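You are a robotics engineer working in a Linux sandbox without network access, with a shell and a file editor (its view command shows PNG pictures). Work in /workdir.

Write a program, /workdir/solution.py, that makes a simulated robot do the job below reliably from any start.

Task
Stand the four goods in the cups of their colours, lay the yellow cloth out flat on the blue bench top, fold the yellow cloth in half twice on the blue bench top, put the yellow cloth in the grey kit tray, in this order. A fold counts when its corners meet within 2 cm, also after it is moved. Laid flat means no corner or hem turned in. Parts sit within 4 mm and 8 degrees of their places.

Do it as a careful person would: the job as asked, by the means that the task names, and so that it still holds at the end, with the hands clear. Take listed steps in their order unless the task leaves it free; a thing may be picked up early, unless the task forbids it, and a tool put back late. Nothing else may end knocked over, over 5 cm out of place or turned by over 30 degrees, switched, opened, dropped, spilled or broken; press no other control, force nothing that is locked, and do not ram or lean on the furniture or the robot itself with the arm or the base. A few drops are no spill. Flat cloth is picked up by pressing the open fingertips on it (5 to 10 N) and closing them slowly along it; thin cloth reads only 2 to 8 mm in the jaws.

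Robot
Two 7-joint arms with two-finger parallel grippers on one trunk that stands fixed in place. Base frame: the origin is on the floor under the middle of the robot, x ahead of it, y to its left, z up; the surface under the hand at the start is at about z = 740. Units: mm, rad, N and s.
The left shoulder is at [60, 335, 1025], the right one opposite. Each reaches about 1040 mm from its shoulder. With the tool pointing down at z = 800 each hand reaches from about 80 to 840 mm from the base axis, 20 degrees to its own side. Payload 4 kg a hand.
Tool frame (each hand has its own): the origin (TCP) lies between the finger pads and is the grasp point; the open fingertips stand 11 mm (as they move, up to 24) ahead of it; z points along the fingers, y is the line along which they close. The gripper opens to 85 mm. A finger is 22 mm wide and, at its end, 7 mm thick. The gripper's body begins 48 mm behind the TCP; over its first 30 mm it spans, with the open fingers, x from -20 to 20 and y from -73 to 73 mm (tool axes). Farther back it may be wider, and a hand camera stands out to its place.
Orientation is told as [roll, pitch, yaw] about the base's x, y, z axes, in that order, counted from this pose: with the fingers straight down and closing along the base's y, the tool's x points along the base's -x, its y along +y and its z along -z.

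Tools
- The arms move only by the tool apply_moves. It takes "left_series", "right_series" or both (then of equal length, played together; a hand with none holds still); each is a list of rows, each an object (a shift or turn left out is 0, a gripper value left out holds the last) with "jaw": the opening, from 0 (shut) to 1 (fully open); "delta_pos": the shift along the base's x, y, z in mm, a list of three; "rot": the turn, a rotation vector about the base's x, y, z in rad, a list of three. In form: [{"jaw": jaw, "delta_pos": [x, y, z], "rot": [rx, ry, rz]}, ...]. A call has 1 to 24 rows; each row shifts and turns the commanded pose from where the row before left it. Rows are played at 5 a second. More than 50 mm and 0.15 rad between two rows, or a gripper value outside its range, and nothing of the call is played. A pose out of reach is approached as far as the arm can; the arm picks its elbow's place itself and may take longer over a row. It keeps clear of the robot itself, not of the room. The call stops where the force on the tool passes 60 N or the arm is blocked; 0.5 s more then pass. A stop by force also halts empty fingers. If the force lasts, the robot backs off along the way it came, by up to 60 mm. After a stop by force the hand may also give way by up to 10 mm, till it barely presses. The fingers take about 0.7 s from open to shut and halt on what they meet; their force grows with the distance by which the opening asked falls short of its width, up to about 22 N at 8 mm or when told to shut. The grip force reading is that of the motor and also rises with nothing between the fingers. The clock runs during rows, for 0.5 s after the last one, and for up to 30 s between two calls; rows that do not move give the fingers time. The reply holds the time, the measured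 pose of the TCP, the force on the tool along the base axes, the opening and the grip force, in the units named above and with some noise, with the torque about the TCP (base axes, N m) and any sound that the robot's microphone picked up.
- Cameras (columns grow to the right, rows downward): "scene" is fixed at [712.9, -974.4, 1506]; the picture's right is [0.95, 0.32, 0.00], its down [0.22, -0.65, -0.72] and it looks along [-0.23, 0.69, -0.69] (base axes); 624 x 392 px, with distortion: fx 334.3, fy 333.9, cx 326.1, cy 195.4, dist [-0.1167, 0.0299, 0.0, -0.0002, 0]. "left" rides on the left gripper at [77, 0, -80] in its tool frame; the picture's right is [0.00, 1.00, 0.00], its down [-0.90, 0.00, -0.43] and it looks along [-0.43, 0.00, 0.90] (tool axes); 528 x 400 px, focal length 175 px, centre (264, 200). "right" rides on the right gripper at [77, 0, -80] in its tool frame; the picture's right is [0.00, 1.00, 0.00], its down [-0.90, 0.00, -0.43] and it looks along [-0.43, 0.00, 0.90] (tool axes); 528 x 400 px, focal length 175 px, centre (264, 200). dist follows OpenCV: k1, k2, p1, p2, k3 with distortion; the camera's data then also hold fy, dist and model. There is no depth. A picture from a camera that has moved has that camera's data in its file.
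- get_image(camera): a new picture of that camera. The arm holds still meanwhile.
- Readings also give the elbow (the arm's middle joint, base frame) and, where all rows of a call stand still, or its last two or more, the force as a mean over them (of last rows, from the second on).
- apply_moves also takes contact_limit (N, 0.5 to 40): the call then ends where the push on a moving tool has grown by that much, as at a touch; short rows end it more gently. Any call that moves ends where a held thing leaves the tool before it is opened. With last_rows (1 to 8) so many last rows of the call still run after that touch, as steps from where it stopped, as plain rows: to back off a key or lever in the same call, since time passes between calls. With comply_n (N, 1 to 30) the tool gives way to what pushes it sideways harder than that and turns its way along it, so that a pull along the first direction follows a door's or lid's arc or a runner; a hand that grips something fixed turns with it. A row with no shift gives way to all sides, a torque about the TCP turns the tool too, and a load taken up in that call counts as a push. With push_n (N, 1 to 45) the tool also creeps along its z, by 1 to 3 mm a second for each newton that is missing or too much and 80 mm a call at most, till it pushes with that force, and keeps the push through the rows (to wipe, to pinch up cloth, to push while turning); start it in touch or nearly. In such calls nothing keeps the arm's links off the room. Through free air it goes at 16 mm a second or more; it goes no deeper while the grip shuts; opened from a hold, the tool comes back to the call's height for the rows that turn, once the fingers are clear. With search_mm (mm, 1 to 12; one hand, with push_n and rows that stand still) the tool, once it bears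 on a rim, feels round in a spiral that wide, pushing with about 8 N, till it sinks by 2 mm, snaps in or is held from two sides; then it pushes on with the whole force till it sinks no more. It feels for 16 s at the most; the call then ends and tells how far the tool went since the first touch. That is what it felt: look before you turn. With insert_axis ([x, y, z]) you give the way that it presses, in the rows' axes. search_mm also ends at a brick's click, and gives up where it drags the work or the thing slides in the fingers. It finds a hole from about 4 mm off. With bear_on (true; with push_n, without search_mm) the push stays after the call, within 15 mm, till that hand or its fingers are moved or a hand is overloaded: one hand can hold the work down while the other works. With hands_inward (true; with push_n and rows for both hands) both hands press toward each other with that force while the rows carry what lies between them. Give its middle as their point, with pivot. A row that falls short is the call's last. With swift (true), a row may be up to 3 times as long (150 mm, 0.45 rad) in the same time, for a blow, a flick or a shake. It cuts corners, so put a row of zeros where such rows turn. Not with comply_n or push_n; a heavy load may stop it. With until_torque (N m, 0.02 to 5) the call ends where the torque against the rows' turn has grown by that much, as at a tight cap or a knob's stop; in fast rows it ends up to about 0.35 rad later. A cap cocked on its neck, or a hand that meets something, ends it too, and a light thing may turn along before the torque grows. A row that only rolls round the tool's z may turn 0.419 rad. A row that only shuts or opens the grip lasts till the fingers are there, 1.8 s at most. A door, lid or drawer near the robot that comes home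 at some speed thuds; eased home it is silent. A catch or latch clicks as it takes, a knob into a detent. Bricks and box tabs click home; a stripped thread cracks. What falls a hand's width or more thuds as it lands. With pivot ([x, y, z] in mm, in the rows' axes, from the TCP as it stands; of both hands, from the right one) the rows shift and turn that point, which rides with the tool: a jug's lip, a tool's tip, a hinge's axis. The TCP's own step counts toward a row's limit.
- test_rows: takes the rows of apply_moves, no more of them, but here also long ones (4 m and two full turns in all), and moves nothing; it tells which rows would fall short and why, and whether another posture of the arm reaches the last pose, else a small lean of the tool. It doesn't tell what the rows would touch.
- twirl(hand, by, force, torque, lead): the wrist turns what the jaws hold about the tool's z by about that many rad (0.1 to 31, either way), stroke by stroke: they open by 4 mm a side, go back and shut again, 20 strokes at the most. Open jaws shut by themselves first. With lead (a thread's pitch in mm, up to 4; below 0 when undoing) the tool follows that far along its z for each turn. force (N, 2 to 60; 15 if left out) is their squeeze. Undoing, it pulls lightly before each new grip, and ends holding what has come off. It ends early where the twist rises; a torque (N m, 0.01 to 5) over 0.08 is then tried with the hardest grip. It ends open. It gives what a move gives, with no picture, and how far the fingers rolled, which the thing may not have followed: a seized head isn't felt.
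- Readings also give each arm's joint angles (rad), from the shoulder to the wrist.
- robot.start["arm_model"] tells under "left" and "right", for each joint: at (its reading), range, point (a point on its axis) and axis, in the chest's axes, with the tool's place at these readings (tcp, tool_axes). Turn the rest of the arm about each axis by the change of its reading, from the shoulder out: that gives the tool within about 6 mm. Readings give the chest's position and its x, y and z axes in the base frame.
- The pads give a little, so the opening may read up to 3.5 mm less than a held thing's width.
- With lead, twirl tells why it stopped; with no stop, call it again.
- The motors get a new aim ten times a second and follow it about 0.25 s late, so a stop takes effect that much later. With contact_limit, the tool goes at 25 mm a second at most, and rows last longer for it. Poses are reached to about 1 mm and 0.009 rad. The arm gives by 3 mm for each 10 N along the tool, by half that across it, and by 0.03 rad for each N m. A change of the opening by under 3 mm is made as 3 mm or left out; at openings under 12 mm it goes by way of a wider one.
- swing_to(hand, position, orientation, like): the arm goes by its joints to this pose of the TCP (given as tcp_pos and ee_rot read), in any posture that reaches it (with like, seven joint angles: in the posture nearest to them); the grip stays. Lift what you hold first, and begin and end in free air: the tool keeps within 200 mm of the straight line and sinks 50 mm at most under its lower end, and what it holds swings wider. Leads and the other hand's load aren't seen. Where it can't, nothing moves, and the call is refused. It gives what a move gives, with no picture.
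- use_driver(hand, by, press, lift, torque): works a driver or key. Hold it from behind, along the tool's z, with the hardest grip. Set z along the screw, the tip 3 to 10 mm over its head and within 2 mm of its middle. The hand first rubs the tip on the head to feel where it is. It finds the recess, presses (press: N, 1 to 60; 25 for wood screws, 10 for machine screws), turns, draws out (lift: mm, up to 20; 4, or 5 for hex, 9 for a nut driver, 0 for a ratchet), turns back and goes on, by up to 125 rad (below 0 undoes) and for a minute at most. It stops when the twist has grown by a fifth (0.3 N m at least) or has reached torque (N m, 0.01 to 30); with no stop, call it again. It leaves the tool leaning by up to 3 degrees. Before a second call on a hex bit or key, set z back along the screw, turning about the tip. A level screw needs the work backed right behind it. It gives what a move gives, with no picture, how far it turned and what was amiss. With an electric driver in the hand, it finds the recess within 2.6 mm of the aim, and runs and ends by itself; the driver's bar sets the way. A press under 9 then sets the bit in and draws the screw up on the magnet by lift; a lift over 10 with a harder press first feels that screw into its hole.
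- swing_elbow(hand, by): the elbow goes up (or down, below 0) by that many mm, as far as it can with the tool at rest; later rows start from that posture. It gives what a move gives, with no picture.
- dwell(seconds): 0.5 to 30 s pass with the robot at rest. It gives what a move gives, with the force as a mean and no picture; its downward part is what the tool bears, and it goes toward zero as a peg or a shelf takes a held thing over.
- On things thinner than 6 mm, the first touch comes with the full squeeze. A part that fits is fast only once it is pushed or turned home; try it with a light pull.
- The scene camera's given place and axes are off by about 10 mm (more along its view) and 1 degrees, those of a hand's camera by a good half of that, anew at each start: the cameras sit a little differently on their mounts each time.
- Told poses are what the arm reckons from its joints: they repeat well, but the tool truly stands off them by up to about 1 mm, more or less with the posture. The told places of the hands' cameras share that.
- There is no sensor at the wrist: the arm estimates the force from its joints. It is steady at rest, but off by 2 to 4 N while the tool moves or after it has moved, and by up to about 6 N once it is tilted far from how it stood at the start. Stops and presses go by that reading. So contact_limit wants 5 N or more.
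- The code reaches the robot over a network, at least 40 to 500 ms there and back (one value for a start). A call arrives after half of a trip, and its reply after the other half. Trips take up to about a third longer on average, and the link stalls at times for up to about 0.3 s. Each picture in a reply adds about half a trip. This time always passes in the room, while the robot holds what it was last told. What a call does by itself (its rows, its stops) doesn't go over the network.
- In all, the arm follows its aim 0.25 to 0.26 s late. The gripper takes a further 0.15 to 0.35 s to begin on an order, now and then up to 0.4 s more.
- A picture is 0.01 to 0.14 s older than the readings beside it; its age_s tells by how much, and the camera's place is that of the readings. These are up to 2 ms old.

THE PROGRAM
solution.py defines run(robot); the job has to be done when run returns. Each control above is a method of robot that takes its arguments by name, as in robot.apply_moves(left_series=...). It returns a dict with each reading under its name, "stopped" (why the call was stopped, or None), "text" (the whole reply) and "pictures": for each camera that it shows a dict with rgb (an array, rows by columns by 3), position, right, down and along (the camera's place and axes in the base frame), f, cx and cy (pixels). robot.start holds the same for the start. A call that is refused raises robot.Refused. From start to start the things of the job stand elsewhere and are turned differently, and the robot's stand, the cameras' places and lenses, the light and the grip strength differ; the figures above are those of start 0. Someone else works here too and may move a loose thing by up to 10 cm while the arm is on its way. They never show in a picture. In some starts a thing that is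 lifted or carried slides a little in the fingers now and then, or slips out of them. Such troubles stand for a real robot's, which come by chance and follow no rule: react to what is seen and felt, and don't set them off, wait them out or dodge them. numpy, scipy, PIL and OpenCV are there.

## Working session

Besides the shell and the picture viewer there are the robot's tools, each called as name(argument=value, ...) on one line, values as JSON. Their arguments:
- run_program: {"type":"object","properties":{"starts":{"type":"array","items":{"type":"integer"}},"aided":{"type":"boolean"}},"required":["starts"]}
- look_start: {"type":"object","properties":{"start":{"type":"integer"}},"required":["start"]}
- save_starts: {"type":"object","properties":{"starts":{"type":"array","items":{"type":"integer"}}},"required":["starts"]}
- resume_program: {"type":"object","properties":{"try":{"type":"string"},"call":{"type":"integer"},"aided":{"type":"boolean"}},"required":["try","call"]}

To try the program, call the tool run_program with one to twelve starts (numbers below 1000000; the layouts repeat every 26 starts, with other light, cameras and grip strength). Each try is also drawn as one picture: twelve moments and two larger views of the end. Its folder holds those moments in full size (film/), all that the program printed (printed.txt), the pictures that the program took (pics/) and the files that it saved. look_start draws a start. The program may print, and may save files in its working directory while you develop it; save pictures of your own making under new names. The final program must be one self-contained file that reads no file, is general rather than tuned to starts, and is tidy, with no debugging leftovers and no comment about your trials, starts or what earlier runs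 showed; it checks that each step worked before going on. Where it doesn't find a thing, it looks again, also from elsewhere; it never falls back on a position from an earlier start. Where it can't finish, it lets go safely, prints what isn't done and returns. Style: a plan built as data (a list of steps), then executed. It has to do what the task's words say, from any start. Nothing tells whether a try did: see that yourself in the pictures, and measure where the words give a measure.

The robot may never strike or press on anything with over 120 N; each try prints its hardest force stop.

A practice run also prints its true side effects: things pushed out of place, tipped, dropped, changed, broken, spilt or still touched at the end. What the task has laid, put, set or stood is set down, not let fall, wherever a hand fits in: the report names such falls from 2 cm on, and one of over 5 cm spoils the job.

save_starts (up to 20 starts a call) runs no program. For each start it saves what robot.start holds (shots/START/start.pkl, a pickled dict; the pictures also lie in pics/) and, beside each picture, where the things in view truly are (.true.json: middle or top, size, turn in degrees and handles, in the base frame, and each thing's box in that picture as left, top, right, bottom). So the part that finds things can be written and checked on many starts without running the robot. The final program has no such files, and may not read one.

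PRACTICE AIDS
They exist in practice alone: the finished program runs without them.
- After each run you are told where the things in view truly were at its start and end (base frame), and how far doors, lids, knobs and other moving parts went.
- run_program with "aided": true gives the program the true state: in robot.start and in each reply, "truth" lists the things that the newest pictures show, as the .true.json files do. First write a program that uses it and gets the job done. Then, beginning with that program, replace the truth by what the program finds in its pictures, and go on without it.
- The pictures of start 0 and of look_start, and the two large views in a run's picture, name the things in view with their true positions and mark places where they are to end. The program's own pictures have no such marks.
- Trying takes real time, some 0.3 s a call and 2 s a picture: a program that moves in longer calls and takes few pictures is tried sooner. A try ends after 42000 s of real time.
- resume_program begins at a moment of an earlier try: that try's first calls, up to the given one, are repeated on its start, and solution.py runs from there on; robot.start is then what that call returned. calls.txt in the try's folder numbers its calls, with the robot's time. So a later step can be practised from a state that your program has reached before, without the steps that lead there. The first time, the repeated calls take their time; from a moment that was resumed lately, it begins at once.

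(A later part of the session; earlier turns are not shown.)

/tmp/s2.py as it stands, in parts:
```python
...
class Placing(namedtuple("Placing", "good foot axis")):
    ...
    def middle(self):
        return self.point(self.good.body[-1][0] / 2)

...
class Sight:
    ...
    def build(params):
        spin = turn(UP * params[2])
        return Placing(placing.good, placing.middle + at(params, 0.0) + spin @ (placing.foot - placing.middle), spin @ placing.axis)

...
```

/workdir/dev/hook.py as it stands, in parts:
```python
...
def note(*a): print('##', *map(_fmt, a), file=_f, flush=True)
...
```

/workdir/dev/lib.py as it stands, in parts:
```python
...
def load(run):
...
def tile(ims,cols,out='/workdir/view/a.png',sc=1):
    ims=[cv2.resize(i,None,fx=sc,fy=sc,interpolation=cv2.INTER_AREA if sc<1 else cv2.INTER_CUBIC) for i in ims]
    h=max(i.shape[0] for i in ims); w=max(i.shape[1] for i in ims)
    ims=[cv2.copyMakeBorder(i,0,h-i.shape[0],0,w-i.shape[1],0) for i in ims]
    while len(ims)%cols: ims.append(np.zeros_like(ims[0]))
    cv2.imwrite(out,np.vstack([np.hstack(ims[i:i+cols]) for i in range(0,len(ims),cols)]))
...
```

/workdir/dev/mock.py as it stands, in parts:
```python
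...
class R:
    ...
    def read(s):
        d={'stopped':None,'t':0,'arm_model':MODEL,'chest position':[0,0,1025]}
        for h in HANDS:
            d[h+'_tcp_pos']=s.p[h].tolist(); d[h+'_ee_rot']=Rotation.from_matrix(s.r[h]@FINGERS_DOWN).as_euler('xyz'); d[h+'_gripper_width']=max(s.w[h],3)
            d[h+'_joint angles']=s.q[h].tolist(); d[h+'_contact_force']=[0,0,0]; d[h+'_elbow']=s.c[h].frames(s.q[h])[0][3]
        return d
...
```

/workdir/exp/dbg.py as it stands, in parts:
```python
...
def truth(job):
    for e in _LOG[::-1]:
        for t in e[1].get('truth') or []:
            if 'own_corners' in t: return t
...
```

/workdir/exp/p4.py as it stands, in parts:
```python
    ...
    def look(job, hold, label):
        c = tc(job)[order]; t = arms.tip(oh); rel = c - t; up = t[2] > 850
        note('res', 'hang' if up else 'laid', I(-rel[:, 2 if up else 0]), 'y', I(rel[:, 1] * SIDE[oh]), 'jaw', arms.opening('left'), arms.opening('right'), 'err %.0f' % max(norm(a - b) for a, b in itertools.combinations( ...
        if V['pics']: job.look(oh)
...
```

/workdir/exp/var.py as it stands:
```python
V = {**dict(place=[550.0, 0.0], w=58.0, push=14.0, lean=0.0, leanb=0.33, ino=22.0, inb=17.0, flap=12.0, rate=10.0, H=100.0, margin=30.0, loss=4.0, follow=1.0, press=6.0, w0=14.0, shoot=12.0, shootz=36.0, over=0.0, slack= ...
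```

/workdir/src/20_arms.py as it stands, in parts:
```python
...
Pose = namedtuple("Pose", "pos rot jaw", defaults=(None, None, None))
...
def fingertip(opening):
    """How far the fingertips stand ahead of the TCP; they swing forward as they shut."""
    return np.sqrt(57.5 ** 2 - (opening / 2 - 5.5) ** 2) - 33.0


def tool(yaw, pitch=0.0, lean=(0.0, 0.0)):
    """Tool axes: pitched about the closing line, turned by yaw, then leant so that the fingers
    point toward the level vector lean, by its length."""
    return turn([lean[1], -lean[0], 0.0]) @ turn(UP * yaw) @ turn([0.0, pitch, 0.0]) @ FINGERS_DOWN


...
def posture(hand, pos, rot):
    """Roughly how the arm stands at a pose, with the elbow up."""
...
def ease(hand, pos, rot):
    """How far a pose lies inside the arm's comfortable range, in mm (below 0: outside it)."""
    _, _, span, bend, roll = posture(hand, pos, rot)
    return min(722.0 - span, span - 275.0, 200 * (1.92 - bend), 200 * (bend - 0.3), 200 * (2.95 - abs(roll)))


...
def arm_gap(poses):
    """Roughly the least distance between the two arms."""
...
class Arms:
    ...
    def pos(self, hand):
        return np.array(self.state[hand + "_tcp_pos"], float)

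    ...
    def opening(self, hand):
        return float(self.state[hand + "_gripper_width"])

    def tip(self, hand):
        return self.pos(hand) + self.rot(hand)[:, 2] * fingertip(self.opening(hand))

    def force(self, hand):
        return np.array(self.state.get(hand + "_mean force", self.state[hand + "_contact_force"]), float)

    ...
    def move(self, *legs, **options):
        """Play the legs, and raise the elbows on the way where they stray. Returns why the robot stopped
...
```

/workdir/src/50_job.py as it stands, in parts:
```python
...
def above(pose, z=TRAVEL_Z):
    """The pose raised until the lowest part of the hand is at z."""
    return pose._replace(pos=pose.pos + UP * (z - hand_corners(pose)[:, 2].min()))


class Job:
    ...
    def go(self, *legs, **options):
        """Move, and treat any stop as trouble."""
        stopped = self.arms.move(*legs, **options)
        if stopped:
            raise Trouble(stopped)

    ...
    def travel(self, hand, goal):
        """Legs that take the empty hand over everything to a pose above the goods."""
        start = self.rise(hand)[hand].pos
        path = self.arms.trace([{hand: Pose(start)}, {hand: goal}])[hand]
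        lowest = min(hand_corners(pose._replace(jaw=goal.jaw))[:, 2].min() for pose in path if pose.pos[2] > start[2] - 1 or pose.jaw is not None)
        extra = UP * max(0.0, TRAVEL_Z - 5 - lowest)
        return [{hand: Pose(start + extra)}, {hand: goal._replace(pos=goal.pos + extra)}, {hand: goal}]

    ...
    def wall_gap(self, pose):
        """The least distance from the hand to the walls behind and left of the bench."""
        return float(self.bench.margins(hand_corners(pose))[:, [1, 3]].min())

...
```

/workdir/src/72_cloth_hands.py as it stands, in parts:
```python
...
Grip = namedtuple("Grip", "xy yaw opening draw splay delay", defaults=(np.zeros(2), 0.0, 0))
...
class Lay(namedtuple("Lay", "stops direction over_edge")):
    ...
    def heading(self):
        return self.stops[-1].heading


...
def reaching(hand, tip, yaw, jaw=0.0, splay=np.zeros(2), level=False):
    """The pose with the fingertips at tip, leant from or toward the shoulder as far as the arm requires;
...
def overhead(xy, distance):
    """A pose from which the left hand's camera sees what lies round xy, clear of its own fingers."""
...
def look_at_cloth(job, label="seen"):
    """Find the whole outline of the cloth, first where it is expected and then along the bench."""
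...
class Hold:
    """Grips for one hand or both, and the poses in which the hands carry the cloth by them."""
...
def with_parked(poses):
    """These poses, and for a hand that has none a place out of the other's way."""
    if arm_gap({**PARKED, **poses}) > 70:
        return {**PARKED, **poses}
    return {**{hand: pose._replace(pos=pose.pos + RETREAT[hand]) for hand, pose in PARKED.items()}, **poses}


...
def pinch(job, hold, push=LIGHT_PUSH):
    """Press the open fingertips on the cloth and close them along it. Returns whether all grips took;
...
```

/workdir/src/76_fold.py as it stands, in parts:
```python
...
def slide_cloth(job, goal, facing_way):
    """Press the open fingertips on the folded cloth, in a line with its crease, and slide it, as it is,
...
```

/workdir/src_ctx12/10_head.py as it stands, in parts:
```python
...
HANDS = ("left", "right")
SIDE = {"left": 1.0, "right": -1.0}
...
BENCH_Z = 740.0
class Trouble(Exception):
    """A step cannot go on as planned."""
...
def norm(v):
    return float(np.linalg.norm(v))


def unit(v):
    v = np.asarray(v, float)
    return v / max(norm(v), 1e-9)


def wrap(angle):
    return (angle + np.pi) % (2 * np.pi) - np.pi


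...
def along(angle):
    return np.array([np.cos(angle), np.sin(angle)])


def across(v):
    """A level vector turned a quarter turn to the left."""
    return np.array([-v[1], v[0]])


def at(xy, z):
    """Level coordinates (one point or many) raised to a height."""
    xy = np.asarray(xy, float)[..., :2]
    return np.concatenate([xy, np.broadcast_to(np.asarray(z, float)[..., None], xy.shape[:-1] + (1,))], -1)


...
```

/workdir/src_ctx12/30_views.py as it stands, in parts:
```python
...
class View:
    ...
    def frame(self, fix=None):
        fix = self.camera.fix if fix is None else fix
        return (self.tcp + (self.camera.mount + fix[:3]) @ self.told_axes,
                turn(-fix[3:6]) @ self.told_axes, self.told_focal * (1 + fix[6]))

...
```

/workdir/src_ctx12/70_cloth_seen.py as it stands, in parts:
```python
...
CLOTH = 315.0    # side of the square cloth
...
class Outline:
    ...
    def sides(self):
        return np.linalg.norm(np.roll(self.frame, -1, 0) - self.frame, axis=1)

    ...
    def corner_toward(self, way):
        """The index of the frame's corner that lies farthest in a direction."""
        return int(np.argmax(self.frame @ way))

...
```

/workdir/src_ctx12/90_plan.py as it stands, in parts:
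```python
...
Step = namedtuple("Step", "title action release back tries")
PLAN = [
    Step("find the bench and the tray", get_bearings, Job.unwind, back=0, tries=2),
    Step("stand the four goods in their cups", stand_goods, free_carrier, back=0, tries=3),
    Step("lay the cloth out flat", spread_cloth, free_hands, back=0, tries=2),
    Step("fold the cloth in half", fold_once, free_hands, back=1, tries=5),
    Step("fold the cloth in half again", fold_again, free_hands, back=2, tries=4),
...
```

```bash
cd /workdir; cat dev/lib.py | head -40; cat dev/vz.sh dev/rs.sh dev/build.sh; cat exp/z1.py exp/dbg.py exp/state.py | cut -c1-220; python3 -c "
import pickle;L=pickle.load(open('dev/layouts.pkl','rb'));print(type(L), str(L)[:600])"
```

```text
import glob,pickle,sys,time,os
os.environ.setdefault('OMP_NUM_THREADS','1'); os.environ.setdefault('OPENBLAS_NUM_THREADS','1')
exec(compile('\n\n'.join(open(f).read() for f in sorted(glob.glob('/workdir/src/*.py'))),'sol','exec'))
def debug(*a):
    if os.environ.get("D"): print("   ",*a)
VAR=dict(w1=38.0,w2=58.0,lead=2,allow1=4.0,allow2=6.0,swing=1.0,slack=-1.0,stow=16.0,bite=42.0,way="tow")
def unevenness(o): return max((1-o.spread)/0.035,(CLOTH-o.sides.min())/12,o.corner_gaps.max()/10,o.raggedness/8)
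np.set_printoptions(precision=2,suppress=True,linewidth=200)
def load(run):
    L=pickle.load(open(f'/workdir/runs/{run}/log.pkl','rb')); st=L[0][1]; cams={}; V=[]
    for h in HANDS:
        if os.path.exists(f'/workdir/runs/{run}/job.pkl'):
            cams[h]=Camera.__new__(Camera); vars(cams[h]).update(pickle.load(open(f'/workdir/runs/{run}/job.pkl','rb'))['cams'][h])
        else: cams[h]=Camera(st['pictures'][h],np.array(st[h+'_tcp_pos'])); cams[h].balance(st['pictures'][h])
    last=None
    for i,e in enumerate(L):
        r=e[1]
        if 'left_tcp_pos' in r: last=r
        for h in HANDS:
            if h in r.get('pictures',{}) and last:
                v=View(h,cams[h],r['pictures'][h],last[h+'_tcp_pos']); v.i=i; v.state=last; v.truth=r.get('truth'); V.append(v)
    return L,cams,V
def thing(T,n,key='centre'):
    for t in T or []:
        if n in t['name'] and key in t: return t
def bgr(v): return np.clip(v.rgb[:,:,::-1]*255,0,255).astype('uint8').copy()
def tile(ims,cols,out='/workdir/view/a.png',sc=1):
    ims=[cv2.resize(i,None,fx=sc,fy=sc,interpolation=cv2.INTER_AREA if sc<1 else cv2.INTER_CUBIC) for i in ims]
    h=max(i.shape[0] for i in ims); w=max(i.shape[1] for i in ims)
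    ims=[cv2.copyMakeBorder(i,0,h-i.shape[0],0,w-i.shape[1],0) for i in ims]
    while len(ims)%cols: ims.append(np.zeros_like(ims[0]))
    cv2.imwrite(out,np.vstack([np.hstack(ims[i:i+cols]) for i in range(0,len(ims),cols)]))
_cal={}
def loadc(run):
    L,cams,V=load(run); f=f'/workdir/runs/{run}/fix.pkl'
    if os.path.exists(f'/workdir/runs/{run}/job.pkl'):
        j=pickle.load(open(f'/workdir/runs/{run}/job.pkl','rb')); return L,cams,V,Bench(*j['bench']),Tray(*j['tray'])
    if not os.path.exists(f):
        k=next((i for i in range(2,len(V)-7) if [v.hand for v in V[i:i+8]]==['left','right']*4),None)
        b,t,a=calibrate(V[k:k+8],cams); pickle.dump(({h:cams[h].fix for h in cams},tuple(b),tuple(t)),open(f,'wb'))
#!/bin/bash
cd /workdir; echo "V = {**dict(place=[550.0, 0.0], w=58.0, push=14.0, lean=0.0, leanb=0.33, ino=22.0, inb=17.0, flap=12.0, rate=10.0, H=100.0, margin=30.0, loss=4.0, follow=1.0, press=6.0, w0=14.0, shoot=12.0, shootz=36.0, over=0.0, slack=-1.0, pics=True), **dict($1)}" > exp/var.py; dev/build.sh exp/dbg.py exp/state.py exp/var.py exp/z1.py $2
#!/bin/bash
cd /workdir; d=$(ls -d runs/* | tail -1); echo $d; grep -h "## res\|Could not\|Error\|error" $d/dbg.txt | cut -c8-
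#!/bin/bash
# usage: build.sh [extra files inserted before the hook]
cd /workdir; (for f in src/*.py "$@" dev/hook.py; do cat $f; echo; echo; done) > solution.py; python3 -m py_compile solution.py
# fold 2 by the end: hang, drag the free half onto the bench, lay the held half back over it
_EXTRA = dict(cloth_place=np.array(V['place']), missed_folds=0, crease=np.array([0.0, -1.0]), load=None, upset=set(), overhang=False)
def tc(job): return np.array(truth(job)['own_corners'], float)
def I(x): return ' '.join('%3.0f' % v for v in x)
def second(job):
    arms, o, near, w = job.arms, job.cloth, job.bench.near, V['w']
    k = o.side_toward(along(np.pi)); grips = []
    a, b = o.frame[k], o.frame[(k + 1) % 4]
    open_first = (b - a) @ job.crease > 0
    for inset, splay, first in ((V['ino'], V['lean'], open_first), (V['inb'], V['leanb'], not open_first)):
        point, inward = o.side_point(k, inset / norm(b - a) if first else 1 - inset / norm(b - a))
        grips.append(Grip(point + (V['flap'] + w / 2) * inward, heading(inward) + np.pi / 2, w, w / 2 * inward, splay))
    held = V['flap'] + w; length = CLOTH - held; H = V['H']; y = 0.0
    far = near + V['margin'] + length - H + 45
    way = [(near - 50, length + 20, 40), (near - 50, H + 40, 25), (near + 20, H, 30), (far, H, 25)]
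    lay = Lay([Stop(np.array([x, y]), h, np.pi / 2, step) for x, h, step in way] + [Stop(np.array([near + V['margin'] + held, y]), 12, np.pi / 2)], along(0.0), True)
    hold, lay, comfort = best_hold(job, grips, lambda hold: [lay])
    c = tc(job); order = sorted(range(4), key=lambda k: (c[k, 0] < hold.middle[0] + 100, c[k, 2] * (1 if c[k, 0] < hold.middle[0] + 100 else -1)))
    c0 = c[order]; oh = min(HANDS, key=lambda h: norm(c0[2:, :2].mean(0) - hold.grips[h].xy)); ch = HANDS[oh == 'left']
    def tell(label, pic=True):
        c = tc(job)[order]; rel = c - arms.tip(oh)
        note('res %-8s' % label, 'x', I(rel[:, 0]), 'y', I(rel[:, 1]), 'z', I(c[:, 2] - 740 if label != 'hang' else rel[:, 2]), 'jaw', arms.opening(oh), arms.opening(ch), 'tip', I(arms.tip(oh) - [0, 0, 740]), 'err %.0f' 
        if V['pics'] and pic: job.look(oh)
    note('res comfort', comfort, oh, 'corners', c0.round().tolist())
    approach(job, hold.open_poses(5)); job.go({**{h: Pose() for h in HANDS}, 'rows': 2}, push_n=V['push']); tell('touch', False)
    rows = int(np.ceil(w / V['rate']))
    arms.move(*({h: Pose(arms.pos(h) + min((r + 1) / rows, 1) * at(g.draw, 0.0), None, w * max(1 - (r + 1) / rows, 0)) for h, g in hold.grips.items()} for r in range(rows + 3)), push_n=V['push'])
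    tell('shut')
    hold = Hold({hand: grip._replace(xy=job.arms.tip(hand)[:2], draw=np.zeros(2)) for hand, grip in hold.grips.items()}); hold.slack = V['slack']
    first = lay.stops[0]; legs = [hold.leg(Stop(hold.middle, 27, hold.heading), -hold.slack)]
    for share in np.linspace(0, 1, 5)[1:]:
        legs.append(hold.leg(Stop(hold.middle + share ** 2 * (first.middle - hold.middle), 50 + (first.height - 50) * min(1.5 * share, 1), hold.heading + share * (first.heading - hold.heading), first.step)))
    job.go(*legs, {'rows': 4}); tell('hang')
    job.go(*map(hold.leg, lay.stops[1:4])); tell('dragged')
    free = tc(job)[order][:2, :2].mean(0); side = free[1] - (c0[2:, 1].mean() - hold.grips[oh].xy[1]) - SIDE[oh] * hold.span / 2
    end = np.array([free[0] + held - V['loss'], y + V['follow'] * (side - y)]); start = lay.stops[3].middle
    job.go(hold.leg(Stop(start + 0.45 * (end - start), 0.75 * H, np.pi / 2, 20))); None
    job.go(hold.leg(Stop(end - [V['shoot'], 0], V['shootz'], np.pi / 2, 20)), {}); tell('over')
    job.go(hold.leg(Stop(end, 12, np.pi / 2, 8)), {}); tell('down')
    w0 = V['w0']; arms.move({**{h: Pose(arms.pos(h) + [-w0 / 2 + 2, 0, 0], None, w0) for h in HANDS}}, {}, {})
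    arms.move({**{h: Pose() for h in HANDS}, 'rows': 6}, push_n=V['press']); tell('press')
    here = {h: arms.pos(h) for h in HANDS}; wo = w + V['over']; rows = int(np.ceil((wo - w0) / 8))
    def step(r):
        j = w0 + (wo - w0) * min((r + 1) / rows, 1); return {h: Pose(here[h] + [-(j - w0) / 2, 0, fingertip(j) - fingertip(w0)], None, j) for h in HANDS}
    arms.move(*map(step, range(rows + 2)), push_n=V['press']); tell('open')
    for _ in range(2):
        if not arms.move({**{h: Pose(arms.pos(h) + 70 * UP) for h in HANDS}, 'step': 20}, {h: Pose(arms.pos(h) + [0, 50 * SIDE[h], 120]) for h in HANDS}): break
    job.cloth_place, job.crease = end + [20, 0], lay.direction
    job.shift(with_parked({'left': overhead(job.cloth_place, 220)})); job.look('left'); c = tc(job)[order]; rel = c - c[1]
    note('res free x', I(rel[:, 0]), 'y', I(rel[:, 1]), 'z', I(c[:, 2] - 740), 'err %.0f' % max(norm(a - b) for a, b in itertools.combinations(c, 2)), 'top', truth(job)['top_z'], 'call', len(_LOG))
def experiment(job):
    look_at_cloth(job); second(job)
PLAN[:] = [Step('exp', experiment, free_hands, 0, 1)]
# ======== dev helpers for the cloth stage
import os
_LIMIT = 1800
VAR = dict(w1=38.0, w2=58.0, lead=2, allow1=4.0, allow2=6.0, swing=0.0, slack=-1.0, push2=20.0, stow=7.0, flat=124.0, open=52.0, high=50.0)
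def truth(job):
    for e in _LOG[::-1]:
        for t in e[1].get('truth') or []:
            if 'own_corners' in t: return t
def debug_tell(job, label, outline=None):
    t = truth(job)
    if not t: note(label, 'call', len(_LOG) - 1); return
    c = np.array(t['own_corners'])
    d = [norm(c[k] - c[(k + 1) % 4]) for k in range(4)] + [norm(c[0] - c[2]), norm(c[1] - c[3])]
    note(label, 'call', len(_LOG) - 1, c.astype(int).tolist(), np.round(d).astype(int).tolist(), 'open', t['lies_open'], 'top', t['top_z'])
def debug_look(job, hold, label):
    pass
def debug_corner(job, k, gap):
    note('corner', len(_LOG) - 1, k, gap)
def debug_hold(hold, lay, kind='fold'):
    note('hold', len(_LOG) - 1, {h: [*np.round(g.xy, 1).tolist(), round(float(g.yaw), 2), g.opening] for h, g in hold.grips.items()}, 'span', hold.span, 'lay', lay.end, lay.direction, round(norm(lay.end - lay.stops[0].mi
def debug_stroke(poses, push=0):
    note('stroke', [[(p.pos + p.rot[:, 2] * fingertip(0.0))[:2].round().astype(int).tolist() for p in path] for path in poses.values()], 'comfort', 0, [round(slant(p[0]), 2) for p in poses.values()])
def soft_goods(job):
    try: stand_goods(job)
    except Trouble as t: note('goods failed', t); free_carrier(job)
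PLAN[1] = PLAN[1]._replace(action=soft_goods)
_STATES = [{'run': '055_start106', 'cams': {'left': {'mount': [-0.1545200000000171, -36.08394999999998, -105.06112999999993], 'fix': [1.3613190292897086, -0.4698002735206541, 7.2335696472214925, 0.002676006232114258, -2.

def _resume(self, robot):
    self.robot, self.arms, self.views = robot, Arms(robot), []
    if 'left_tcp_pos' not in robot.start: self.arms.call('dwell', seconds=0.5)
    def gap(s):
        return sum(norm(Camera(pics[h], self.arms.pos(h)).mount - s['cams'][h]['mount']) for h in pics)
    pics = {h: robot.get_image(camera=h)['pictures'][h] for h in HANDS} if len(_STATES) > 1 else {}
    s = min(_STATES, key=gap); note('state of', s['run'], [round(gap(s), 2) for s in _STATES])
    self.cameras = {}
    for h in HANDS:
        self.cameras[h] = Camera.__new__(Camera); vars(self.cameras[h]).update({k: np.array(x, np.float32 if k == 'gain' else float) for k, x in s['cams'][h].items()})
    self.bench, self.tray = Bench(*s['bench']), Tray(*s['tray'])
    self.goods, self.seated, self.lost, self.heap = {}, set(GOODS), set(), np.zeros((0, 3))
    set_tray(self, self.tray)
    for k, x in globals().get('_EXTRA', {}).items(): setattr(self, k, x)
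Job.__init__ = _resume
<class 'list'> [((266.0, 844.0, -604.0, 494.0), (465.0, -345.0, 0.0)), ((416.0, 994.0, -554.0, 544.0), (615.0, -295.0, 0.0)), ((316.0, 894.0, -554.0, 544.0), (515.0, -295.0, 0.0)), ((366.0, 944.0, -604.0, 494.0), (565.0, -345.0, 0.0)), ((366.0, 944.0, -604.0, 494.0), (565.0, -345.0, 0.0)), ((416.0, 994.0, -604.0, 494.0), (615.0, -345.0, 0.0)), ((266.0, 844.0, -554.0, 544.0), (465.0, -295.0, 0.0)), ((416.0, 994.0, -454.0, 644.0), (615.0, -195.0, 0.0)), ((366.0, 944.0, -554.0, 544.0), (565.0, -295.0, 0.0)), ((266.0, 844.0, -604.0, 494.0), (465.0, -345.0, 0.0)), ((216.0, 794.0, -554.0, 544.0), (366.0, -108.0, -
```

```bash
cd /workdir; cat > dev/t_k.py <<'E'
exec(open('dev/lib.py').read())
Ls=pickle.load(open('dev/layouts.pkl','rb'))
from collections import Counter
print(Counter((int(b[0]),int(b[3])) for b,t in Ls)); print([ (i,t) for i,(b,t) in enumerate(Ls) if abs(t[2])>0.01])
for near in (216,266,316,416):
  for yR in (60,100,145):
    for th in (0.7,0.9):
      out=[]
      for yaw0 in (0,-np.pi):
        sk=0.26; a=along(-sk); P2=np.array([near-15,yR+20]); P1=P2+293*a
        r0=tool(yaw0,0,np.array([0,th])); r1=tool(yaw0-np.pi-sk,0,th*across(a))
        ps=[]
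        for s in np.linspace(0,1,7):
            rot=tool(yaw0-s*(np.pi+sk),0,th*along(np.pi/2-s*sk)); tip=at(P2+s*(P1-P2),745+100*np.sin(np.pi*s)); ps.append(posture('right',tip-rot[:,2]*22,rot))
        ro=np.unwrap([p.roll for p in ps])
        out.append('yaw%.0f span %d-%d bend %.2f-%.2f roll %.2f>%.2f'%(yaw0,min(p.span for p in ps),max(p.span for p in ps),min(p.bend for p in ps),max(p.bend for p in ps),ro[0],ro[-1]))
      print(near,yR,th,' | '.join(out))
E
python3 dev/t_k.py; python3 -c "
import pickle;s=pickle.load(open('/workdir/shots/0/start.pkl','rb'));print(s['arm_model']['right']['range'],s['arm_model']['left']['range'])"
```

```text
Counter({(216, 544): 6, (416, 544): 3, (366, 494): 3, (266, 494): 2, (316, 544): 2, (416, 494): 2, (366, 544): 2, (316, 494): 2, (266, 544): 1, (416, 644): 1, (316, 644): 1, (366, 594): 1})
[(10, (366.0, -108.0, -1.4660765716752369))]
216 60 0.7 yaw0 span 247-393 bend 0.54-0.89 roll -1.41>-5.08 | yaw-3 span 247-393 bend 0.54-0.89 roll 1.73>-1.94
216 60 0.9 yaw0 span 222-375 bend 0.84-1.34 roll -1.20>-4.79 | yaw-3 span 222-375 bend 0.84-1.34 roll 1.94>-1.65
216 100 0.7 yaw0 span 280-408 bend 0.49-0.78 roll -1.50>-5.14 | yaw-3 span 280-408 bend 0.49-0.78 roll 1.64>-2.00
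216 100 0.9 yaw0 span 251-387 bend 0.81-1.23 roll -1.33>-4.83 | yaw-3 span 251-387 bend 0.81-1.23 roll 1.81>-1.69
216 145 0.7 yaw0 span 320-429 bend 0.43-0.67 roll -1.60>-5.22 | yaw-3 span 320-429 bend 0.43-0.67 roll 1.54>-2.08
216 145 0.9 yaw0 span 288-404 bend 0.76-1.11 roll -1.44>-4.88 | yaw-3 span 288-404 bend 0.76-1.11 roll 1.70>-1.74
266 60 0.7 yaw0 span 278-440 bend 0.55-0.78 roll -1.47>-5.31 | yaw-3 span 278-440 bend 0.55-0.78 roll 1.67>-2.17
266 60 0.9 yaw0 span 257-423 bend 0.81-1.16 roll -1.26>-4.97 | yaw-3 span 257-423 bend 0.81-1.16 roll 1.88>-1.83
266 100 0.7 yaw0 span 308-454 bend 0.50-0.70 roll -1.57>-5.37 | yaw-3 span 308-454 bend 0.50-0.70 roll 1.57>-2.23
266 100 0.9 yaw0 span 283-433 bend 0.77-1.09 roll -1.37>-5.00 | yaw-3 span 283-433 bend 0.77-1.09 roll 1.77>-1.86
266 145 0.7 yaw0 span 345-473 bend 0.45-0.61 roll -1.68>-5.46 | yaw-3 span 345-473 bend 0.45-0.61 roll 1.46>-2.32
266 145 0.9 yaw0 span 315-449 bend 0.72-1.00 roll -1.48>-5.04 | yaw-3 span 315-449 bend 0.72-1.00 roll 1.67>-1.90
316 60 0.7 yaw0 span 315-488 bend 0.56-0.69 roll -1.60>-5.53 | yaw-3 span 315-488 bend 0.56-0.69 roll 1.55>-2.39
316 60 0.9 yaw0 span 296-471 bend 0.79-1.02 roll -1.37>-5.16 | yaw-3 span 296-471 bend 0.79-1.02 roll 1.77>-2.02
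316 100 0.7 yaw0 span 342-500 bend 0.52-0.63 roll -1.69>-5.60 | yaw-3 span 342-500 bend 0.52-0.63 roll 1.45>-2.46
316 100 0.9 yaw0 span 318-480 bend 0.75-0.98 roll -1.46>-5.19 | yaw-3 span 318-480 bend 0.75-0.98 roll 1.68>-2.05
316 145 0.7 yaw0 span 375-518 bend 0.48-0.56 roll -1.81>-5.70 | yaw-3 span 375-518 bend 0.48-0.56 roll 1.33>-2.55
316 145 0.9 yaw0 span 348-494 bend 0.71-0.91 roll -1.56>-5.23 | yaw-3 span 348-494 bend 0.71-0.91 roll 1.59>-2.09
416 60 0.7 yaw0 span 396-585 bend 0.60-0.70 roll -1.96>-5.93 | yaw-3 span 396-585 bend 0.60-0.70 roll 1.18>-2.79
416 60 0.9 yaw0 span 381-569 bend 0.81-0.87 roll -1.68>-5.55 | yaw-3 span 381-569 bend 0.81-0.87 roll 1.46>-2.40
416 100 0.7 yaw0 span 418-595 bend 0.57-0.68 roll -2.06>-6.01 | yaw-3 span 418-595 bend 0.57-0.68 roll 1.09>-2.87
416 100 0.9 yaw0 span 399-576 bend 0.77-0.84 roll -1.74>-5.58 | yaw-3 span 399-576 bend 0.77-0.84 roll 1.40>-2.44
416 145 0.7 yaw0 span 446-610 bend 0.53-0.65 roll -2.18>-6.11 | yaw-3 span 446-610 bend 0.53-0.65 roll 0.96>-2.97
416 145 0.9 yaw0 span 423-588 bend 0.72-0.79 roll -1.82>-5.64 | yaw-3 span 423-588 bend 0.72-0.79 roll 1.32>-2.50
[[-3.05433, 3.05433], [-2.19911, 2.19911], [-3.05433, 3.05433], [0.03491, 2.53073], [-3.05433, 3.05433], [-2.04204, 2.04204], [-3.05433, 3.05433]] [[-3.05433, 3.05433], [-2.19911, 2.19911], [-3.05433, 3.05433], [0.03491, 2.53073], [-3.05433, 3.05433], [-2.04204, 2.04204], [-3.05433, 3.05433]]
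```

```bash
cd /workdir; cat > exp/g1.py <<'E'
# fold 2 by face grip at the overhanging corner
_EXTRA = dict(cloth_place=np.array(V['place']), missed_folds=0, crease=np.array(V['crease']), load=None, upset=set(), overhang=False)
def tc(job): return np.array(truth(job)['own_corners'], float)
def I(x): return ' '.join('%3.0f' % v for v in x)
def aslant(pad, yaw, jaw, way=np.pi / 2):
    rot = tool(yaw, 0.0, V['slope'] * along(way))
    return Pose(pad + jaw / 2 * rot[:, 1] * np.sign(rot[2, 1]) - fingertip(jaw) * rot[:, 2], rot, jaw)
def place(job):
    axis = along(-V['skew']); side = across(axis)
    corner = np.array([job.bench.near - V['over'], V['y']])
    goal = corner + CLOTH / 2 * axis + CLOTH / 4 * side
    for _ in range(4):
        angle = wrap(heading(side) - heading(job.crease))
        if abs(angle) < 0.12 and norm(job.cloth.middle - goal - [40, 0]) < 25: break
        slide_cloth(job, goal + [40, 0], along(heading(job.crease) + np.clip(1.2 * angle, -1.7, 1.7)))
        note('res slid', job.cloth.middle.round(), job.crease.round(2), job.cloth.sides.round(), 'call', len(_LOG))
def second(job):
    arms, o, near = job.arms, job.cloth, job.bench.near
    side = job.crease; axis = -across(side)
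    p2, p1, c1, c2 = (o.frame[o.corner_toward(s * axis + t * side)] for s, t in ((-1, -1), (1, -1), (1, 1), (-1, 1)))
    c = tc(job); order = sorted(range(4), key=lambda k: (c[k, 0] < o.middle[0], c[k, 2] * (-1 if c[k, 0] < o.middle[0] else 1)))
    note('res frame', np.round([p2, p1, c1, c2]).tolist(), 'true', c[order].round().tolist())
    shift = np.array([near - V['over'] - p2[0], 0.0])
    slide_cloth(job, o.middle + shift, side); o = job.cloth
    moved = o.frame[[o.corner_toward(axis - side), o.corner_toward(axis + side)]]
    note('res shift', shift, (moved - [p1, c1]).round(1).tolist(), 'call', len(_LOG))
    length, clength = norm(p1 - p2), norm(c1 - c2); p1, c1 = moved
    p2 = p1 + length * unit(o.frame[o.corner_toward(-axis - side)] - p1); c2 = c1 + clength * unit(o.frame[o.corner_toward(side - axis)] - c1)
    axis = unit(p1 - p2); side = across(axis)
    def tell(label, pic='right'):
        c = tc(job)[order]; rel = c - at(p1, 740)
        note('res %-7s' % label, 'a', I(rel[:, :2] @ axis), 'c', I(rel[:, :2] @ side), 'z', I(rel[:, 2]), 'jaw', arms.opening('right'), arms.opening('left'), 'tip', I(np.r_[np.array([axis, side]) @ (arms.tip('right')[:2] - p1), arms.tip('right')[2] - 740]),
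             'err %.0f' % max(norm(a - b) for a, b in itertools.combinations(c, 2)), 'F', I(arms.force('right')), 'call', len(_LOG))
        for h in pic.split(): job.look(h)
    tell('over', '')
    back = max(14.0, (near + 9 - c2[0]) / axis[0]); wl = V['wl']
    anchor = c2 + back * axis - V['bitel'] * side
    hold = Hold({'left': Grip(anchor + wl / 2 * side, heading(axis), wl, -wl / 2 * side)})
    if not pinch(job, hold, V['push']): raise Trouble('left missed')
    tell('left', 'left')
    x = near - V['clear']; edge = p2[1] + (x - p2[0]) * axis[1] / axis[0]; w, bite = V['w'], V['bite']
    pose = lambda y, z, jaw=w: {'right': aslant(np.array([x, edge + y, BENCH_Z + z]), -np.pi, jaw)}
    job.go(*job.travel('right', above(pose(-30, 0)['right'])), pose(-30, 30), {**pose(-30, -V['deep']), 'step': 15}, {}); tell('beside')
    job.go({**pose(bite - 5, -V['deep']), 'step': 12}, {}); tell('under')
    job.go({**pose(bite - 2, V['up']), 'step': 8}, *(pose(bite - 2, V['up'], j) for j in np.linspace(w, 0, 5)[1:]), {'rows': 3}); tell('shut')
    starts = {h: arms.tip(h)[:2] for h in HANDS}
    ends = {}
    for h, (a, b) in dict(right=(p2, p1), left=(c2, c1)).items():
        mid, line = (a + b) / 2, unit(b - a); ends[h] = starts[h] + 2 * ((mid - starts[h]) @ line) * line + V['extra'] * line
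    legs = []
    for s, z, r, slack in V['path']:
        tips = {h: starts[h] + s * (ends[h] - starts[h]) - SIDE[h] * slack / 2 * side for h in HANDS}
        legs.append({'right': aslant(at(tips['right'], BENCH_Z + z), -np.pi - r * (np.pi - 2 * heading(axis)), 0.0, np.pi / 2 + 2 * r * heading(axis)),
                     'left': reaching('left', at(tips['left'], BENCH_Z + z + 2), heading(axis) + r * np.pi, 0.0, -V['splay'] * min(3 * s, 1) * side), 'step': 20})
    note('res ease', [[round(ease(h, l[h].pos, l[h].rot)) for l in legs] for h in HANDS], 'gap', [round(arm_gap({h: l[h] for h in HANDS})) for l in legs], 'wall', round(min(job.wall_gap(l['left']) for l in legs)))
    k = len(legs) // 2
    job.go(*legs[:k]); tell('mid', 'right left')
    job.go(*legs[k:], {}); tell('down', 'right left')
    here = arms.pos('left'); f = V['flop']
    arms.move(*({'left': Pose(here + s * at(f * side, 0.0), None, s * 36)} for s in (1 / 3, 2 / 3, 1, 1)))
    arms.move({'left': Pose(here + at((f + 15) * side, 90.0)), 'step': 24}); tell('l off', '')
    rot = arms.rot('right'); up = rot[:, 1] * np.sign(rot[2, 1]); here = arms.pos('right'); wo = V['wo']
    arms.move({'right': Pose(here + (wo / 2 - 1) * up, None, wo)}, {'rows': 3}); tell('open')
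    here = arms.pos('right')
    arms.move({'right': Pose(here + at(-30 * unit(rot[:2, 2]), 3.0)), 'step': 10}, {'right': Pose(here + at(-40 * unit(rot[:2, 2]), 80.0))}); tell('r off', '')
    job.cloth_place, job.crease = (p1 + c1) / 2 - 79 * axis, -axis
    job.shift(with_parked({'left': overhead(job.cloth_place, 240)})); job.look('left'); tell('free', '')
def experiment(job):
    look_at_cloth(job); place(job); note('res placed, call', len(_LOG)); second(job)
PLAN[:] = [Step('exp', experiment, free_hands, 0, 1)]
E
cat > dev/vg.sh <<'E'
#!/bin/bash
cd /workdir; echo "V = {**dict(place=[550.0, 0.0], crease=[0.0, -1.0], slope=0.9, skew=0.26, over=28.0, y=100.0, wl=32.0, bitel=21.0, push=7.0, clear=17.0, w=50.0, bite=22.0, deep=22.0, up=2.0, extra=0.0, splay=0.3, flop=16.0, wo=16.0, path=[(0.03, 22, 0.03, 3), (0.15, 65, 0.2, 8), (0.33, 102, 0.38, 12), (0.5, 115, 0.52, 12), (0.68, 102, 0.66, 12), (0.84, 68, 0.82, 8), (0.95, 32, 0.97, 4), (1.0, 14, 1.0, 2)]), **dict($1)}" > exp/var.py; dev/build.sh exp/dbg.py exp/state.py exp/var.py exp/g1.py $2
E
chmod +x dev/vg.sh; dev/vg.sh ""; cat dev/hook.py | cut -c1-200; grep -o "'bench.*" exp/state.py | cut -c1-200
```

```text
# ======== dev only
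import pickle as _pk, time as _tm, traceback as _tb
np.set_printoptions(precision=2, suppress=True, linewidth=220)
_f = open('dbg.txt', 'w'); _LOG = []
def _fmt(x):
    if isinstance(x, (float, np.floating)): return '%.2f' % x
    if isinstance(x, (Tray, Bench)): return str(np.array(x))
    return str(x)
def debug(*a): print('   ', *map(_fmt, a), file=_f, flush=True)
def note(*a): print('##', *map(_fmt, a), file=_f, flush=True)
class _Rec:
    def __init__(s, r): s._r = r; s.start = r.start; s.Refused = r.Refused; _LOG.append(('start', r.start, {}))
    def __getattr__(s, n):
        def f(**k):
            t = _tm.time(); r = getattr(s._r, n)(**k); _LOG.append((n, r, k))
            o = {a: b for a, b in k.items() if 'series' not in a}
            if 'left_tcp_pos' in r:
                hs = [h for h in HANDS if h + '_series' in k or k.get('hand') == h]
                print(len(_LOG) - 1, 't%.1f' % r['t'], n if n != 'apply_moves' else 'mv%d' % len(k[hs[0] + '_series']), o or '',
                      *['%s%s w%.1f F%s e%d' % (h[0], np.round(r[h + '_tcp_pos']).astype(int).tolist(), r[h + '_gripper_width'], np.round(r[h + '_contact_force']).astype(int).tolist(), r[h + '_elbow']
                      r['stopped'] or '', *[f'{a}: {b}' for a, b in r.items() if 'reach' in a or 'sound' in a or 'heard' in a], file=_f, flush=True)
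            else: print(len(_LOG) - 1, n, o, file=_f, flush=True)
            if r.get('t', 0) > globals().get('_LIMIT', 1e9): raise RuntimeError('dev time limit')
            return r
        return f
_run = run
_JOBS = []; _init0 = Job.__init__
def _init1(self, robot): _JOBS.append(self); _init0(self, robot)
Job.__init__ = _init1
def run(robot):
    t = _tm.time()
    try: _run(_Rec(robot))
    except Exception: print(_tb.format_exc(), file=_f, flush=True); print('CRASH')
    finally:
        print('wall %.0f cpu %.0f' % (_tm.time() - t, _tm.process_time()), file=_f, flush=True)
        _pk.dump(_LOG, open('log.pkl', 'wb'))
        j = _JOBS[0]
        _pk.dump(dict(cams={h: vars(c) for h, c in j.cameras.items()}, bench=tuple(j.bench), tray=tuple(j.tray)), open('job.pkl', 'wb'))
'bench': [316.9095398592521, 894.3487197497323, -556.3767345252401, 543.0343685860281], 'tray': [515.0, -295.0, 0.0]}]
'bench']), Tray(*s['tray'])
```

resume_program(try="055_start106", call=225, aided=true)

```text
start 106: the program ran to its end; ended at 552 s after 72 calls; force stops 0; side effects: none; picture: runs/074_start106/film.png
truly, at the start (base frame, mm): teal spray bottle middle [706.0, -3.0, 794.0], turned -160.0 degrees; orange keyboard brush middle [465.0, -101.0, 779.0], turned 68.0 degrees; red air blower middle [715.0, -242.0, 796.0], turned 25.0 degrees; purple swab tube middle [556.0, -35.0, 786.0], turned 19.0 degrees; yellow cloth middle [611.0, 158.0, 766.0], its own corners [[584.0, 125.0, 741.0], [682.0, 102.0, 741.0], [579.0, 91.0, 774.0], [604.0, 272.0, 742.0]], 19% lying open; blue bench top top [605.0, -5.0, 740.0], turned -90.0 degrees; grey kit tray top [479.0, -295.0, 744.0], turned -90.0 degrees; grey kit tray middle [515.0, -295.0, 755.0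], turned -90.0 degrees
truly, at the end (base frame, mm): teal spray bottle middle [622.0, -216.0, 798.0], turned 25.0 degrees; orange keyboard brush middle [622.0, -267.0, 783.0], turned 45.0 degrees; red air blower middle [622.0, -320.0, 800.0], turned -146.0 degrees; purple swab tube middle [621.0, -376.0, 790.0], turned -22.0 degrees; yellow cloth middle [548.0, 112.0, 745.0], its own corners [[604.0, 23.0, 759.0], [589.0, 22.0, 758.0], [597.0, 24.0, 743.0], [597.0, 24.0, 741.0]], 25% lying open; blue bench top top [605.0, -5.0, 740.0], turned -90.0 degrees; grey kit tray top [479.0, -295.0, 744.0], turned -90.0 degrees; grey kit tray middle [515.0, -295.0, 755.0], turned -90.0 degrees; red scrap tray middle [585.0, -770.0, 754.0], turned -90.0 degrees
```

```bash
cd /workdir; dev/rs.sh; ls runs/074_start106/pics | tr '\n' ' '; cat dev/show.py | head -20
```

```text
runs/074_start106
slid [526. 138.] [ 0.98 -0.2 ] [156. 306. 159. 316.] call 10
slid [502. 137.] [0.5  0.87] [310. 157. 309. 157.] call 19
slid [502. 137.] [0.5  0.87] [311. 157. 309. 157.] call 26
slid [503. 138.] [0.31 0.95] [316. 156. 305. 156.] call 33
placed, call 33
frame [[327.0, 107.0], [631.0, 20.0], [673.0, 170.0], [380.0, 253.0]] true [[630.0, 22.0, 741.0], [629.0, 22.0, 743.0], [335.0, 113.0, 749.0], [329.0, 116.0, 743.0]]
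shift [-37.6   0. ] [[-32.3, 1.5], [-37.1, 2.4]] call 40
over    a  -1  -2 -312 -318 c   3   2  10  10 z   1   3   8   2 jaw 85.20 85.20 tip -13 -491 200 err 316 F   1   1  -2 call 40
left    a  -1  -2 -311 -316 c   3   2   5   6 z   1   3   8   2 jaw 85.20 2.40 tip -13 -492 200 err 315 F  -1  -0  -2 call 44
beside  a  -1  -2 -311 -316 c   3   2   5   6 z   1   3   8   2 jaw 50.00 2.40 tip -305 -14  -2 err 315 F  -1   1   0 call 48
under   a  -1  -2 -311 -316 c   3   2   5   6 z   1   3   8   2 jaw 50.00 2.40 tip -317  31  -2 err 315 F  -2   1  -1 call 50
shut    a  -1  -2 -306 -315 c   3   2   4   7 z   1   3  18  13 jaw 2.00 2.40 tip -315  20   3 err 314 F  -4   3   2 call 52
ease [[-20, 39, 103, 123, 133, 134, 133, 132], [42, 45, 66, 79, 76, 76, 78, 79]] gap [62, 67, 61, 56, 66, 79, 82, 83] wall 159
mid     a  -1  -2 -158 -157 c   3   2   4  17 z   1   3 121 125 jaw 2.00 2.40 tip -156  26 112 err 199 F  -3   3  -1 call 58
down    a  -1  -2 -13   2 c   2   2   6   8 z   1   3  29  25 jaw 2.00 2.40 tip  -1  21  15 err 31 F  -3   1  -2 call 61
l off   a  -2  -2 -14   0 c   2   2   6   9 z   1   3  29  25 jaw 2.00 36.40 tip  -1  21  15 err 31 F  -4   1  -2 call 65
open    a  -2  -2 -15  -2 c   2   2   9  13 z   1   3  32  36 jaw 16.00 36.40 tip  -1  26  20 err 37 F  -3   1  -2 call 66
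r off   a  -2  -2  -9   5 c   2   2  -2   3 z   1   3  18  19 jaw 16.00 36.40 tip -11 -13 100 err 19 F  -2   1  -2 call 68
free    a  -2  -2  -9   5 c   2   2  -2   3 z   1   3  18  19 jaw 85.20 85.20 tip -12 -490 197 err 19 F  -1   2  -2 call 73
268_left.json 268_left.png 270_left.json 270_left.png 277_left.json 277_left.png 287_left.json 287_left.png 294_left.json 294_left.png 302_left.json 302_left.png 309_left.json 309_left.png 315_left.json 315_left.png 319_right.json 319_right.png 321_right.json 321_right.png 323_right.json 323_right.png 330_right.json 330_right.png 331_left.json 331_left.png 333_right.json 333_right.png 334_left.json 334_left.png 338_right.json 338_right.png 344_left.json 344_left.png # usage: show.py run cols scale i1 i2 ...  (call numbers of get_image)
import sys; sys.path.insert(0,'/workdir/dev'); from lib import *
ims=[]
cols,sc=int(sys.argv[1]),float(sys.argv[2])
for a in sys.argv[3:]:
    if '_' in a: L,cams,V=load(a); run=a; continue
    for v in V:
        if v.i==int(a):
            im=bgr(v); cv2.putText(im,f'{run} #{v.i} {v.hand}',(4,14),0,0.5,(255,255,255),1); ims.append(im)
tile(ims,cols,sc=sc)
```

```bash
cd /workdir; grep -n "get_image" runs/074_start106/dbg.txt | cut -d: -f2 | cut -d' ' -f1 | tr '\n' ' '; python3 dev/show.py 3 0.85 074_start106 39 48 50 52 58 59 61 66 72
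```

```text
2 9 18 25 32 39 44 48 50 52 58 59 61 62 66 72 
```

View /workdir/view/a.png

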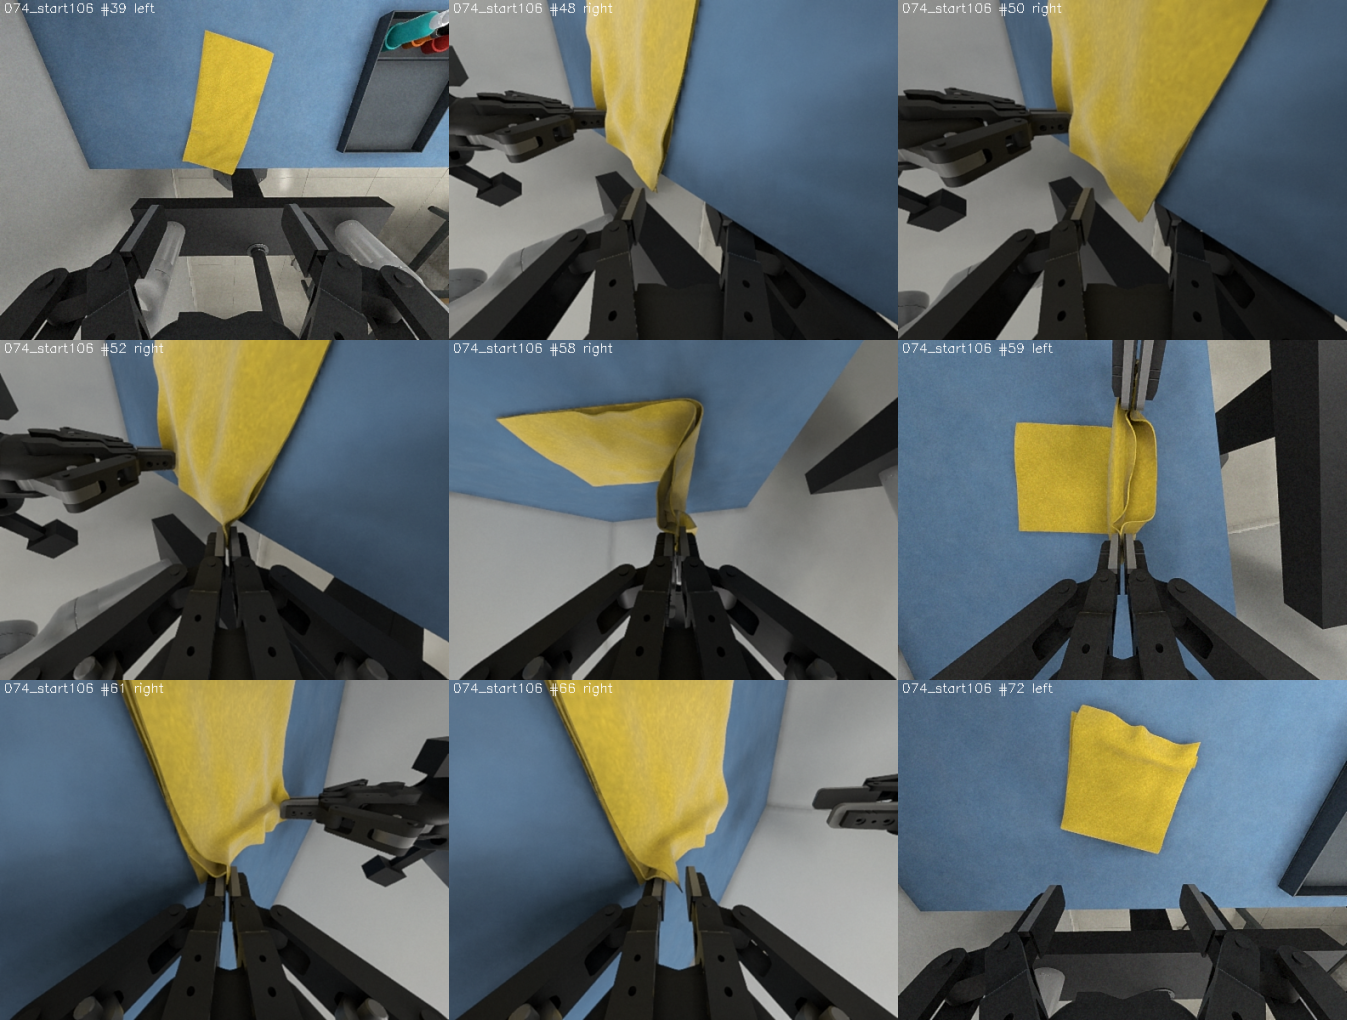

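```bash
cd /workdir
tail -1 runs/074_start106/dbg.txt; sed -n '/^19 /,/^26 /p' runs/074_start106/dbg.txt | cut -c1-170; grep -n "CLOTH_BAY\|TRAY_HALF\|CUP_ROW\|TRAY_RIM_Z\|TRAY_FLOOR_Z" src/40_scene.py | head; grep -n "class Tray" -A28 src/40_scene.py
```

```text
wall 258 cpu 1
19 t458.9 mv17  l[502, 135, 902] w85.2 F[2, -2, 2] e298 r[460, -450, 951] w85.2 F[-2, 0, -1] e-408 
20 t460.8 mv6  l[503, 137, 759] w85.2 F[2, -1, 2] e272 
21 t462.0 mv3 {'push_n': 5.0} l[503, 137, 756] w85.2 F[1, -2, 2] e270 
22 t463.3 mv3 {'push_n': 5.0} l[502, 136, 753] w85.2 F[2, -2, 1] e254 
23 t464.4 mv2  l[502, 136, 813] w85.2 F[1, -2, 0] e271 
24 t468.3 mv16  l[467, 136, 1079] w85.2 F[2, -2, -1] e271 r[460, -450, 948] w85.2 F[0, 1, 0] e-410 
25 get_image {'camera': 'left'}
## turned call 25 [[329, 148, 743], [334, 144, 749], [599, -4, 743], [599, -4, 741]] [9, 304, 2, 310, 310, 304] open 0.50 top 751.00
## res slid [502. 137.] [0.5  0.87] [311. 157. 309. 157.] call 26
26 t472.7 mv17  l[502, 138, 902] w85.2 F[1, -1, -2] e294 r[460, -450, 950] w85.2 F[-2, 0, -2] e-408 
3:TRAY_HALF = np.array([143.0, 108.0])     # along and across the tray
4:TRAY_FLOOR_Z, TRAY_RIM_Z, CUP_RIM_Z = BENCH_Z + 4, BENCH_Z + 30, BENCH_Z + 24
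5:CUP_ROW, CLOTH_BAY = 106.0, -36.0        # along the tray, from its middle
19:        over = np.abs(self.local(points)) - TRAY_HALF
23:        return self.point(CUP_ROW, CUPS[colour][0])
59:                middle = a - step * CUPS[first][0] - CUP_ROW * ahead
112:    pixels = view.project(at(offsets + tray[:2], TRAY_RIM_Z - 4)).astype(np.float32)
10:class Tray(namedtuple("Tray", "x y yaw")):
11-    def point(self, ahead, left):
12-        return np.array([self.x, self.y]) + ahead * along(self.yaw) + left * across(along(self.yaw))
13-
14-    def local(self, points):
15-        return (np.asarray(points)[..., :2] - [self.x, self.y]) @ np.array([along(self.yaw), across(along(self.yaw))]).T
16-
17-    def distance(self, points):
18-        """Level distance to the tray's outer wall, below 0 inside it."""
19-        over = np.abs(self.local(points)) - TRAY_HALF
20-        return np.linalg.norm(np.maximum(over, 0), axis=-1) + np.minimum(over.max(-1), 0)
21-
22-    def cup(self, colour):
23-        return self.point(CUP_ROW, CUPS[colour][0])
24-
25-
26-class Bench(namedtuple("Bench", "near far right left")):
27-    def margins(self, points):
28-        """Distances to the four edges, above 0 on the bench."""
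29-        x, y = np.asarray(points)[..., 0], np.asarray(points)[..., 1]
30-        return np.stack([x - self.near, self.far - x, y - self.right, self.left - y], -1)
31-
32-
33-def spot_cups(view):
34-    """Search a whole picture for the row of cups. Returns the rough tray and the pixel of each cup seen."""
35-    cell, half = 2.0, 230
36-    origin = view.eye[:2] - cell * half
37-    grid = origin + cell * np.stack(np.meshgrid(*[np.arange(2 * half)] * 2), -1)
38-    pixels = view.project(at(grid, CUP_RIM_Z)).astype(np.float32)
```

```bash
cd /workdir; cat dev/zz.py | head -20; python3 - <<'E'
import sys; sys.path.insert(0,'/workdir/dev'); from lib import *
L,c,V=load('074_start106'); ims=[]
for i,box in ((61,(170,100,400,290)),(62,(150,100,380,290)),(66,(170,100,400,290)),(72,(170,10,400,200))):
    v=[v for v in V if v.i==i][0]; ims.append(bgr(v)[box[1]:box[3],box[0]:box[2]])
tile(ims,2,sc=2.6)
E
```

```text
# zoom on the fingertips region of all hand pictures of the last (or given) run: zz.py cols scale [run] [x0 y0 x1 y1]
import sys,glob,pickle,os; sys.path.insert(0,'/workdir/dev'); from lib import *
cols,sc=int(sys.argv[1]),float(sys.argv[2]); run=sys.argv[3] if len(sys.argv)>3 and sys.argv[3]!='-' else os.path.basename(sorted(glob.glob('/workdir/runs/*'))[-1])
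box=list(map(int,sys.argv[4:8])) if len(sys.argv)>7 else [164,170,364,340]; skip=int(sys.argv[8]) if len(sys.argv)>8 else 1
L=pickle.load(open(f'/workdir/runs/{run}/log.pkl','rb')); ims=[]
for i,e in enumerate(L):
    if e[0]=='get_image':
        p=e[1]['pictures'][e[2]['camera']]; im=np.ascontiguousarray(p['rgb'][box[1]:box[3],box[0]:box[2],::-1]); im=cv2.resize(im,None,fx=sc,fy=sc,interpolation=cv2.INTER_CUBIC)
        cv2.putText(im,f'#{i}',(4,14),0,0.5,(255,255,255),1); ims.append(im)
tile(ims[skip:],cols,sc=1)
```

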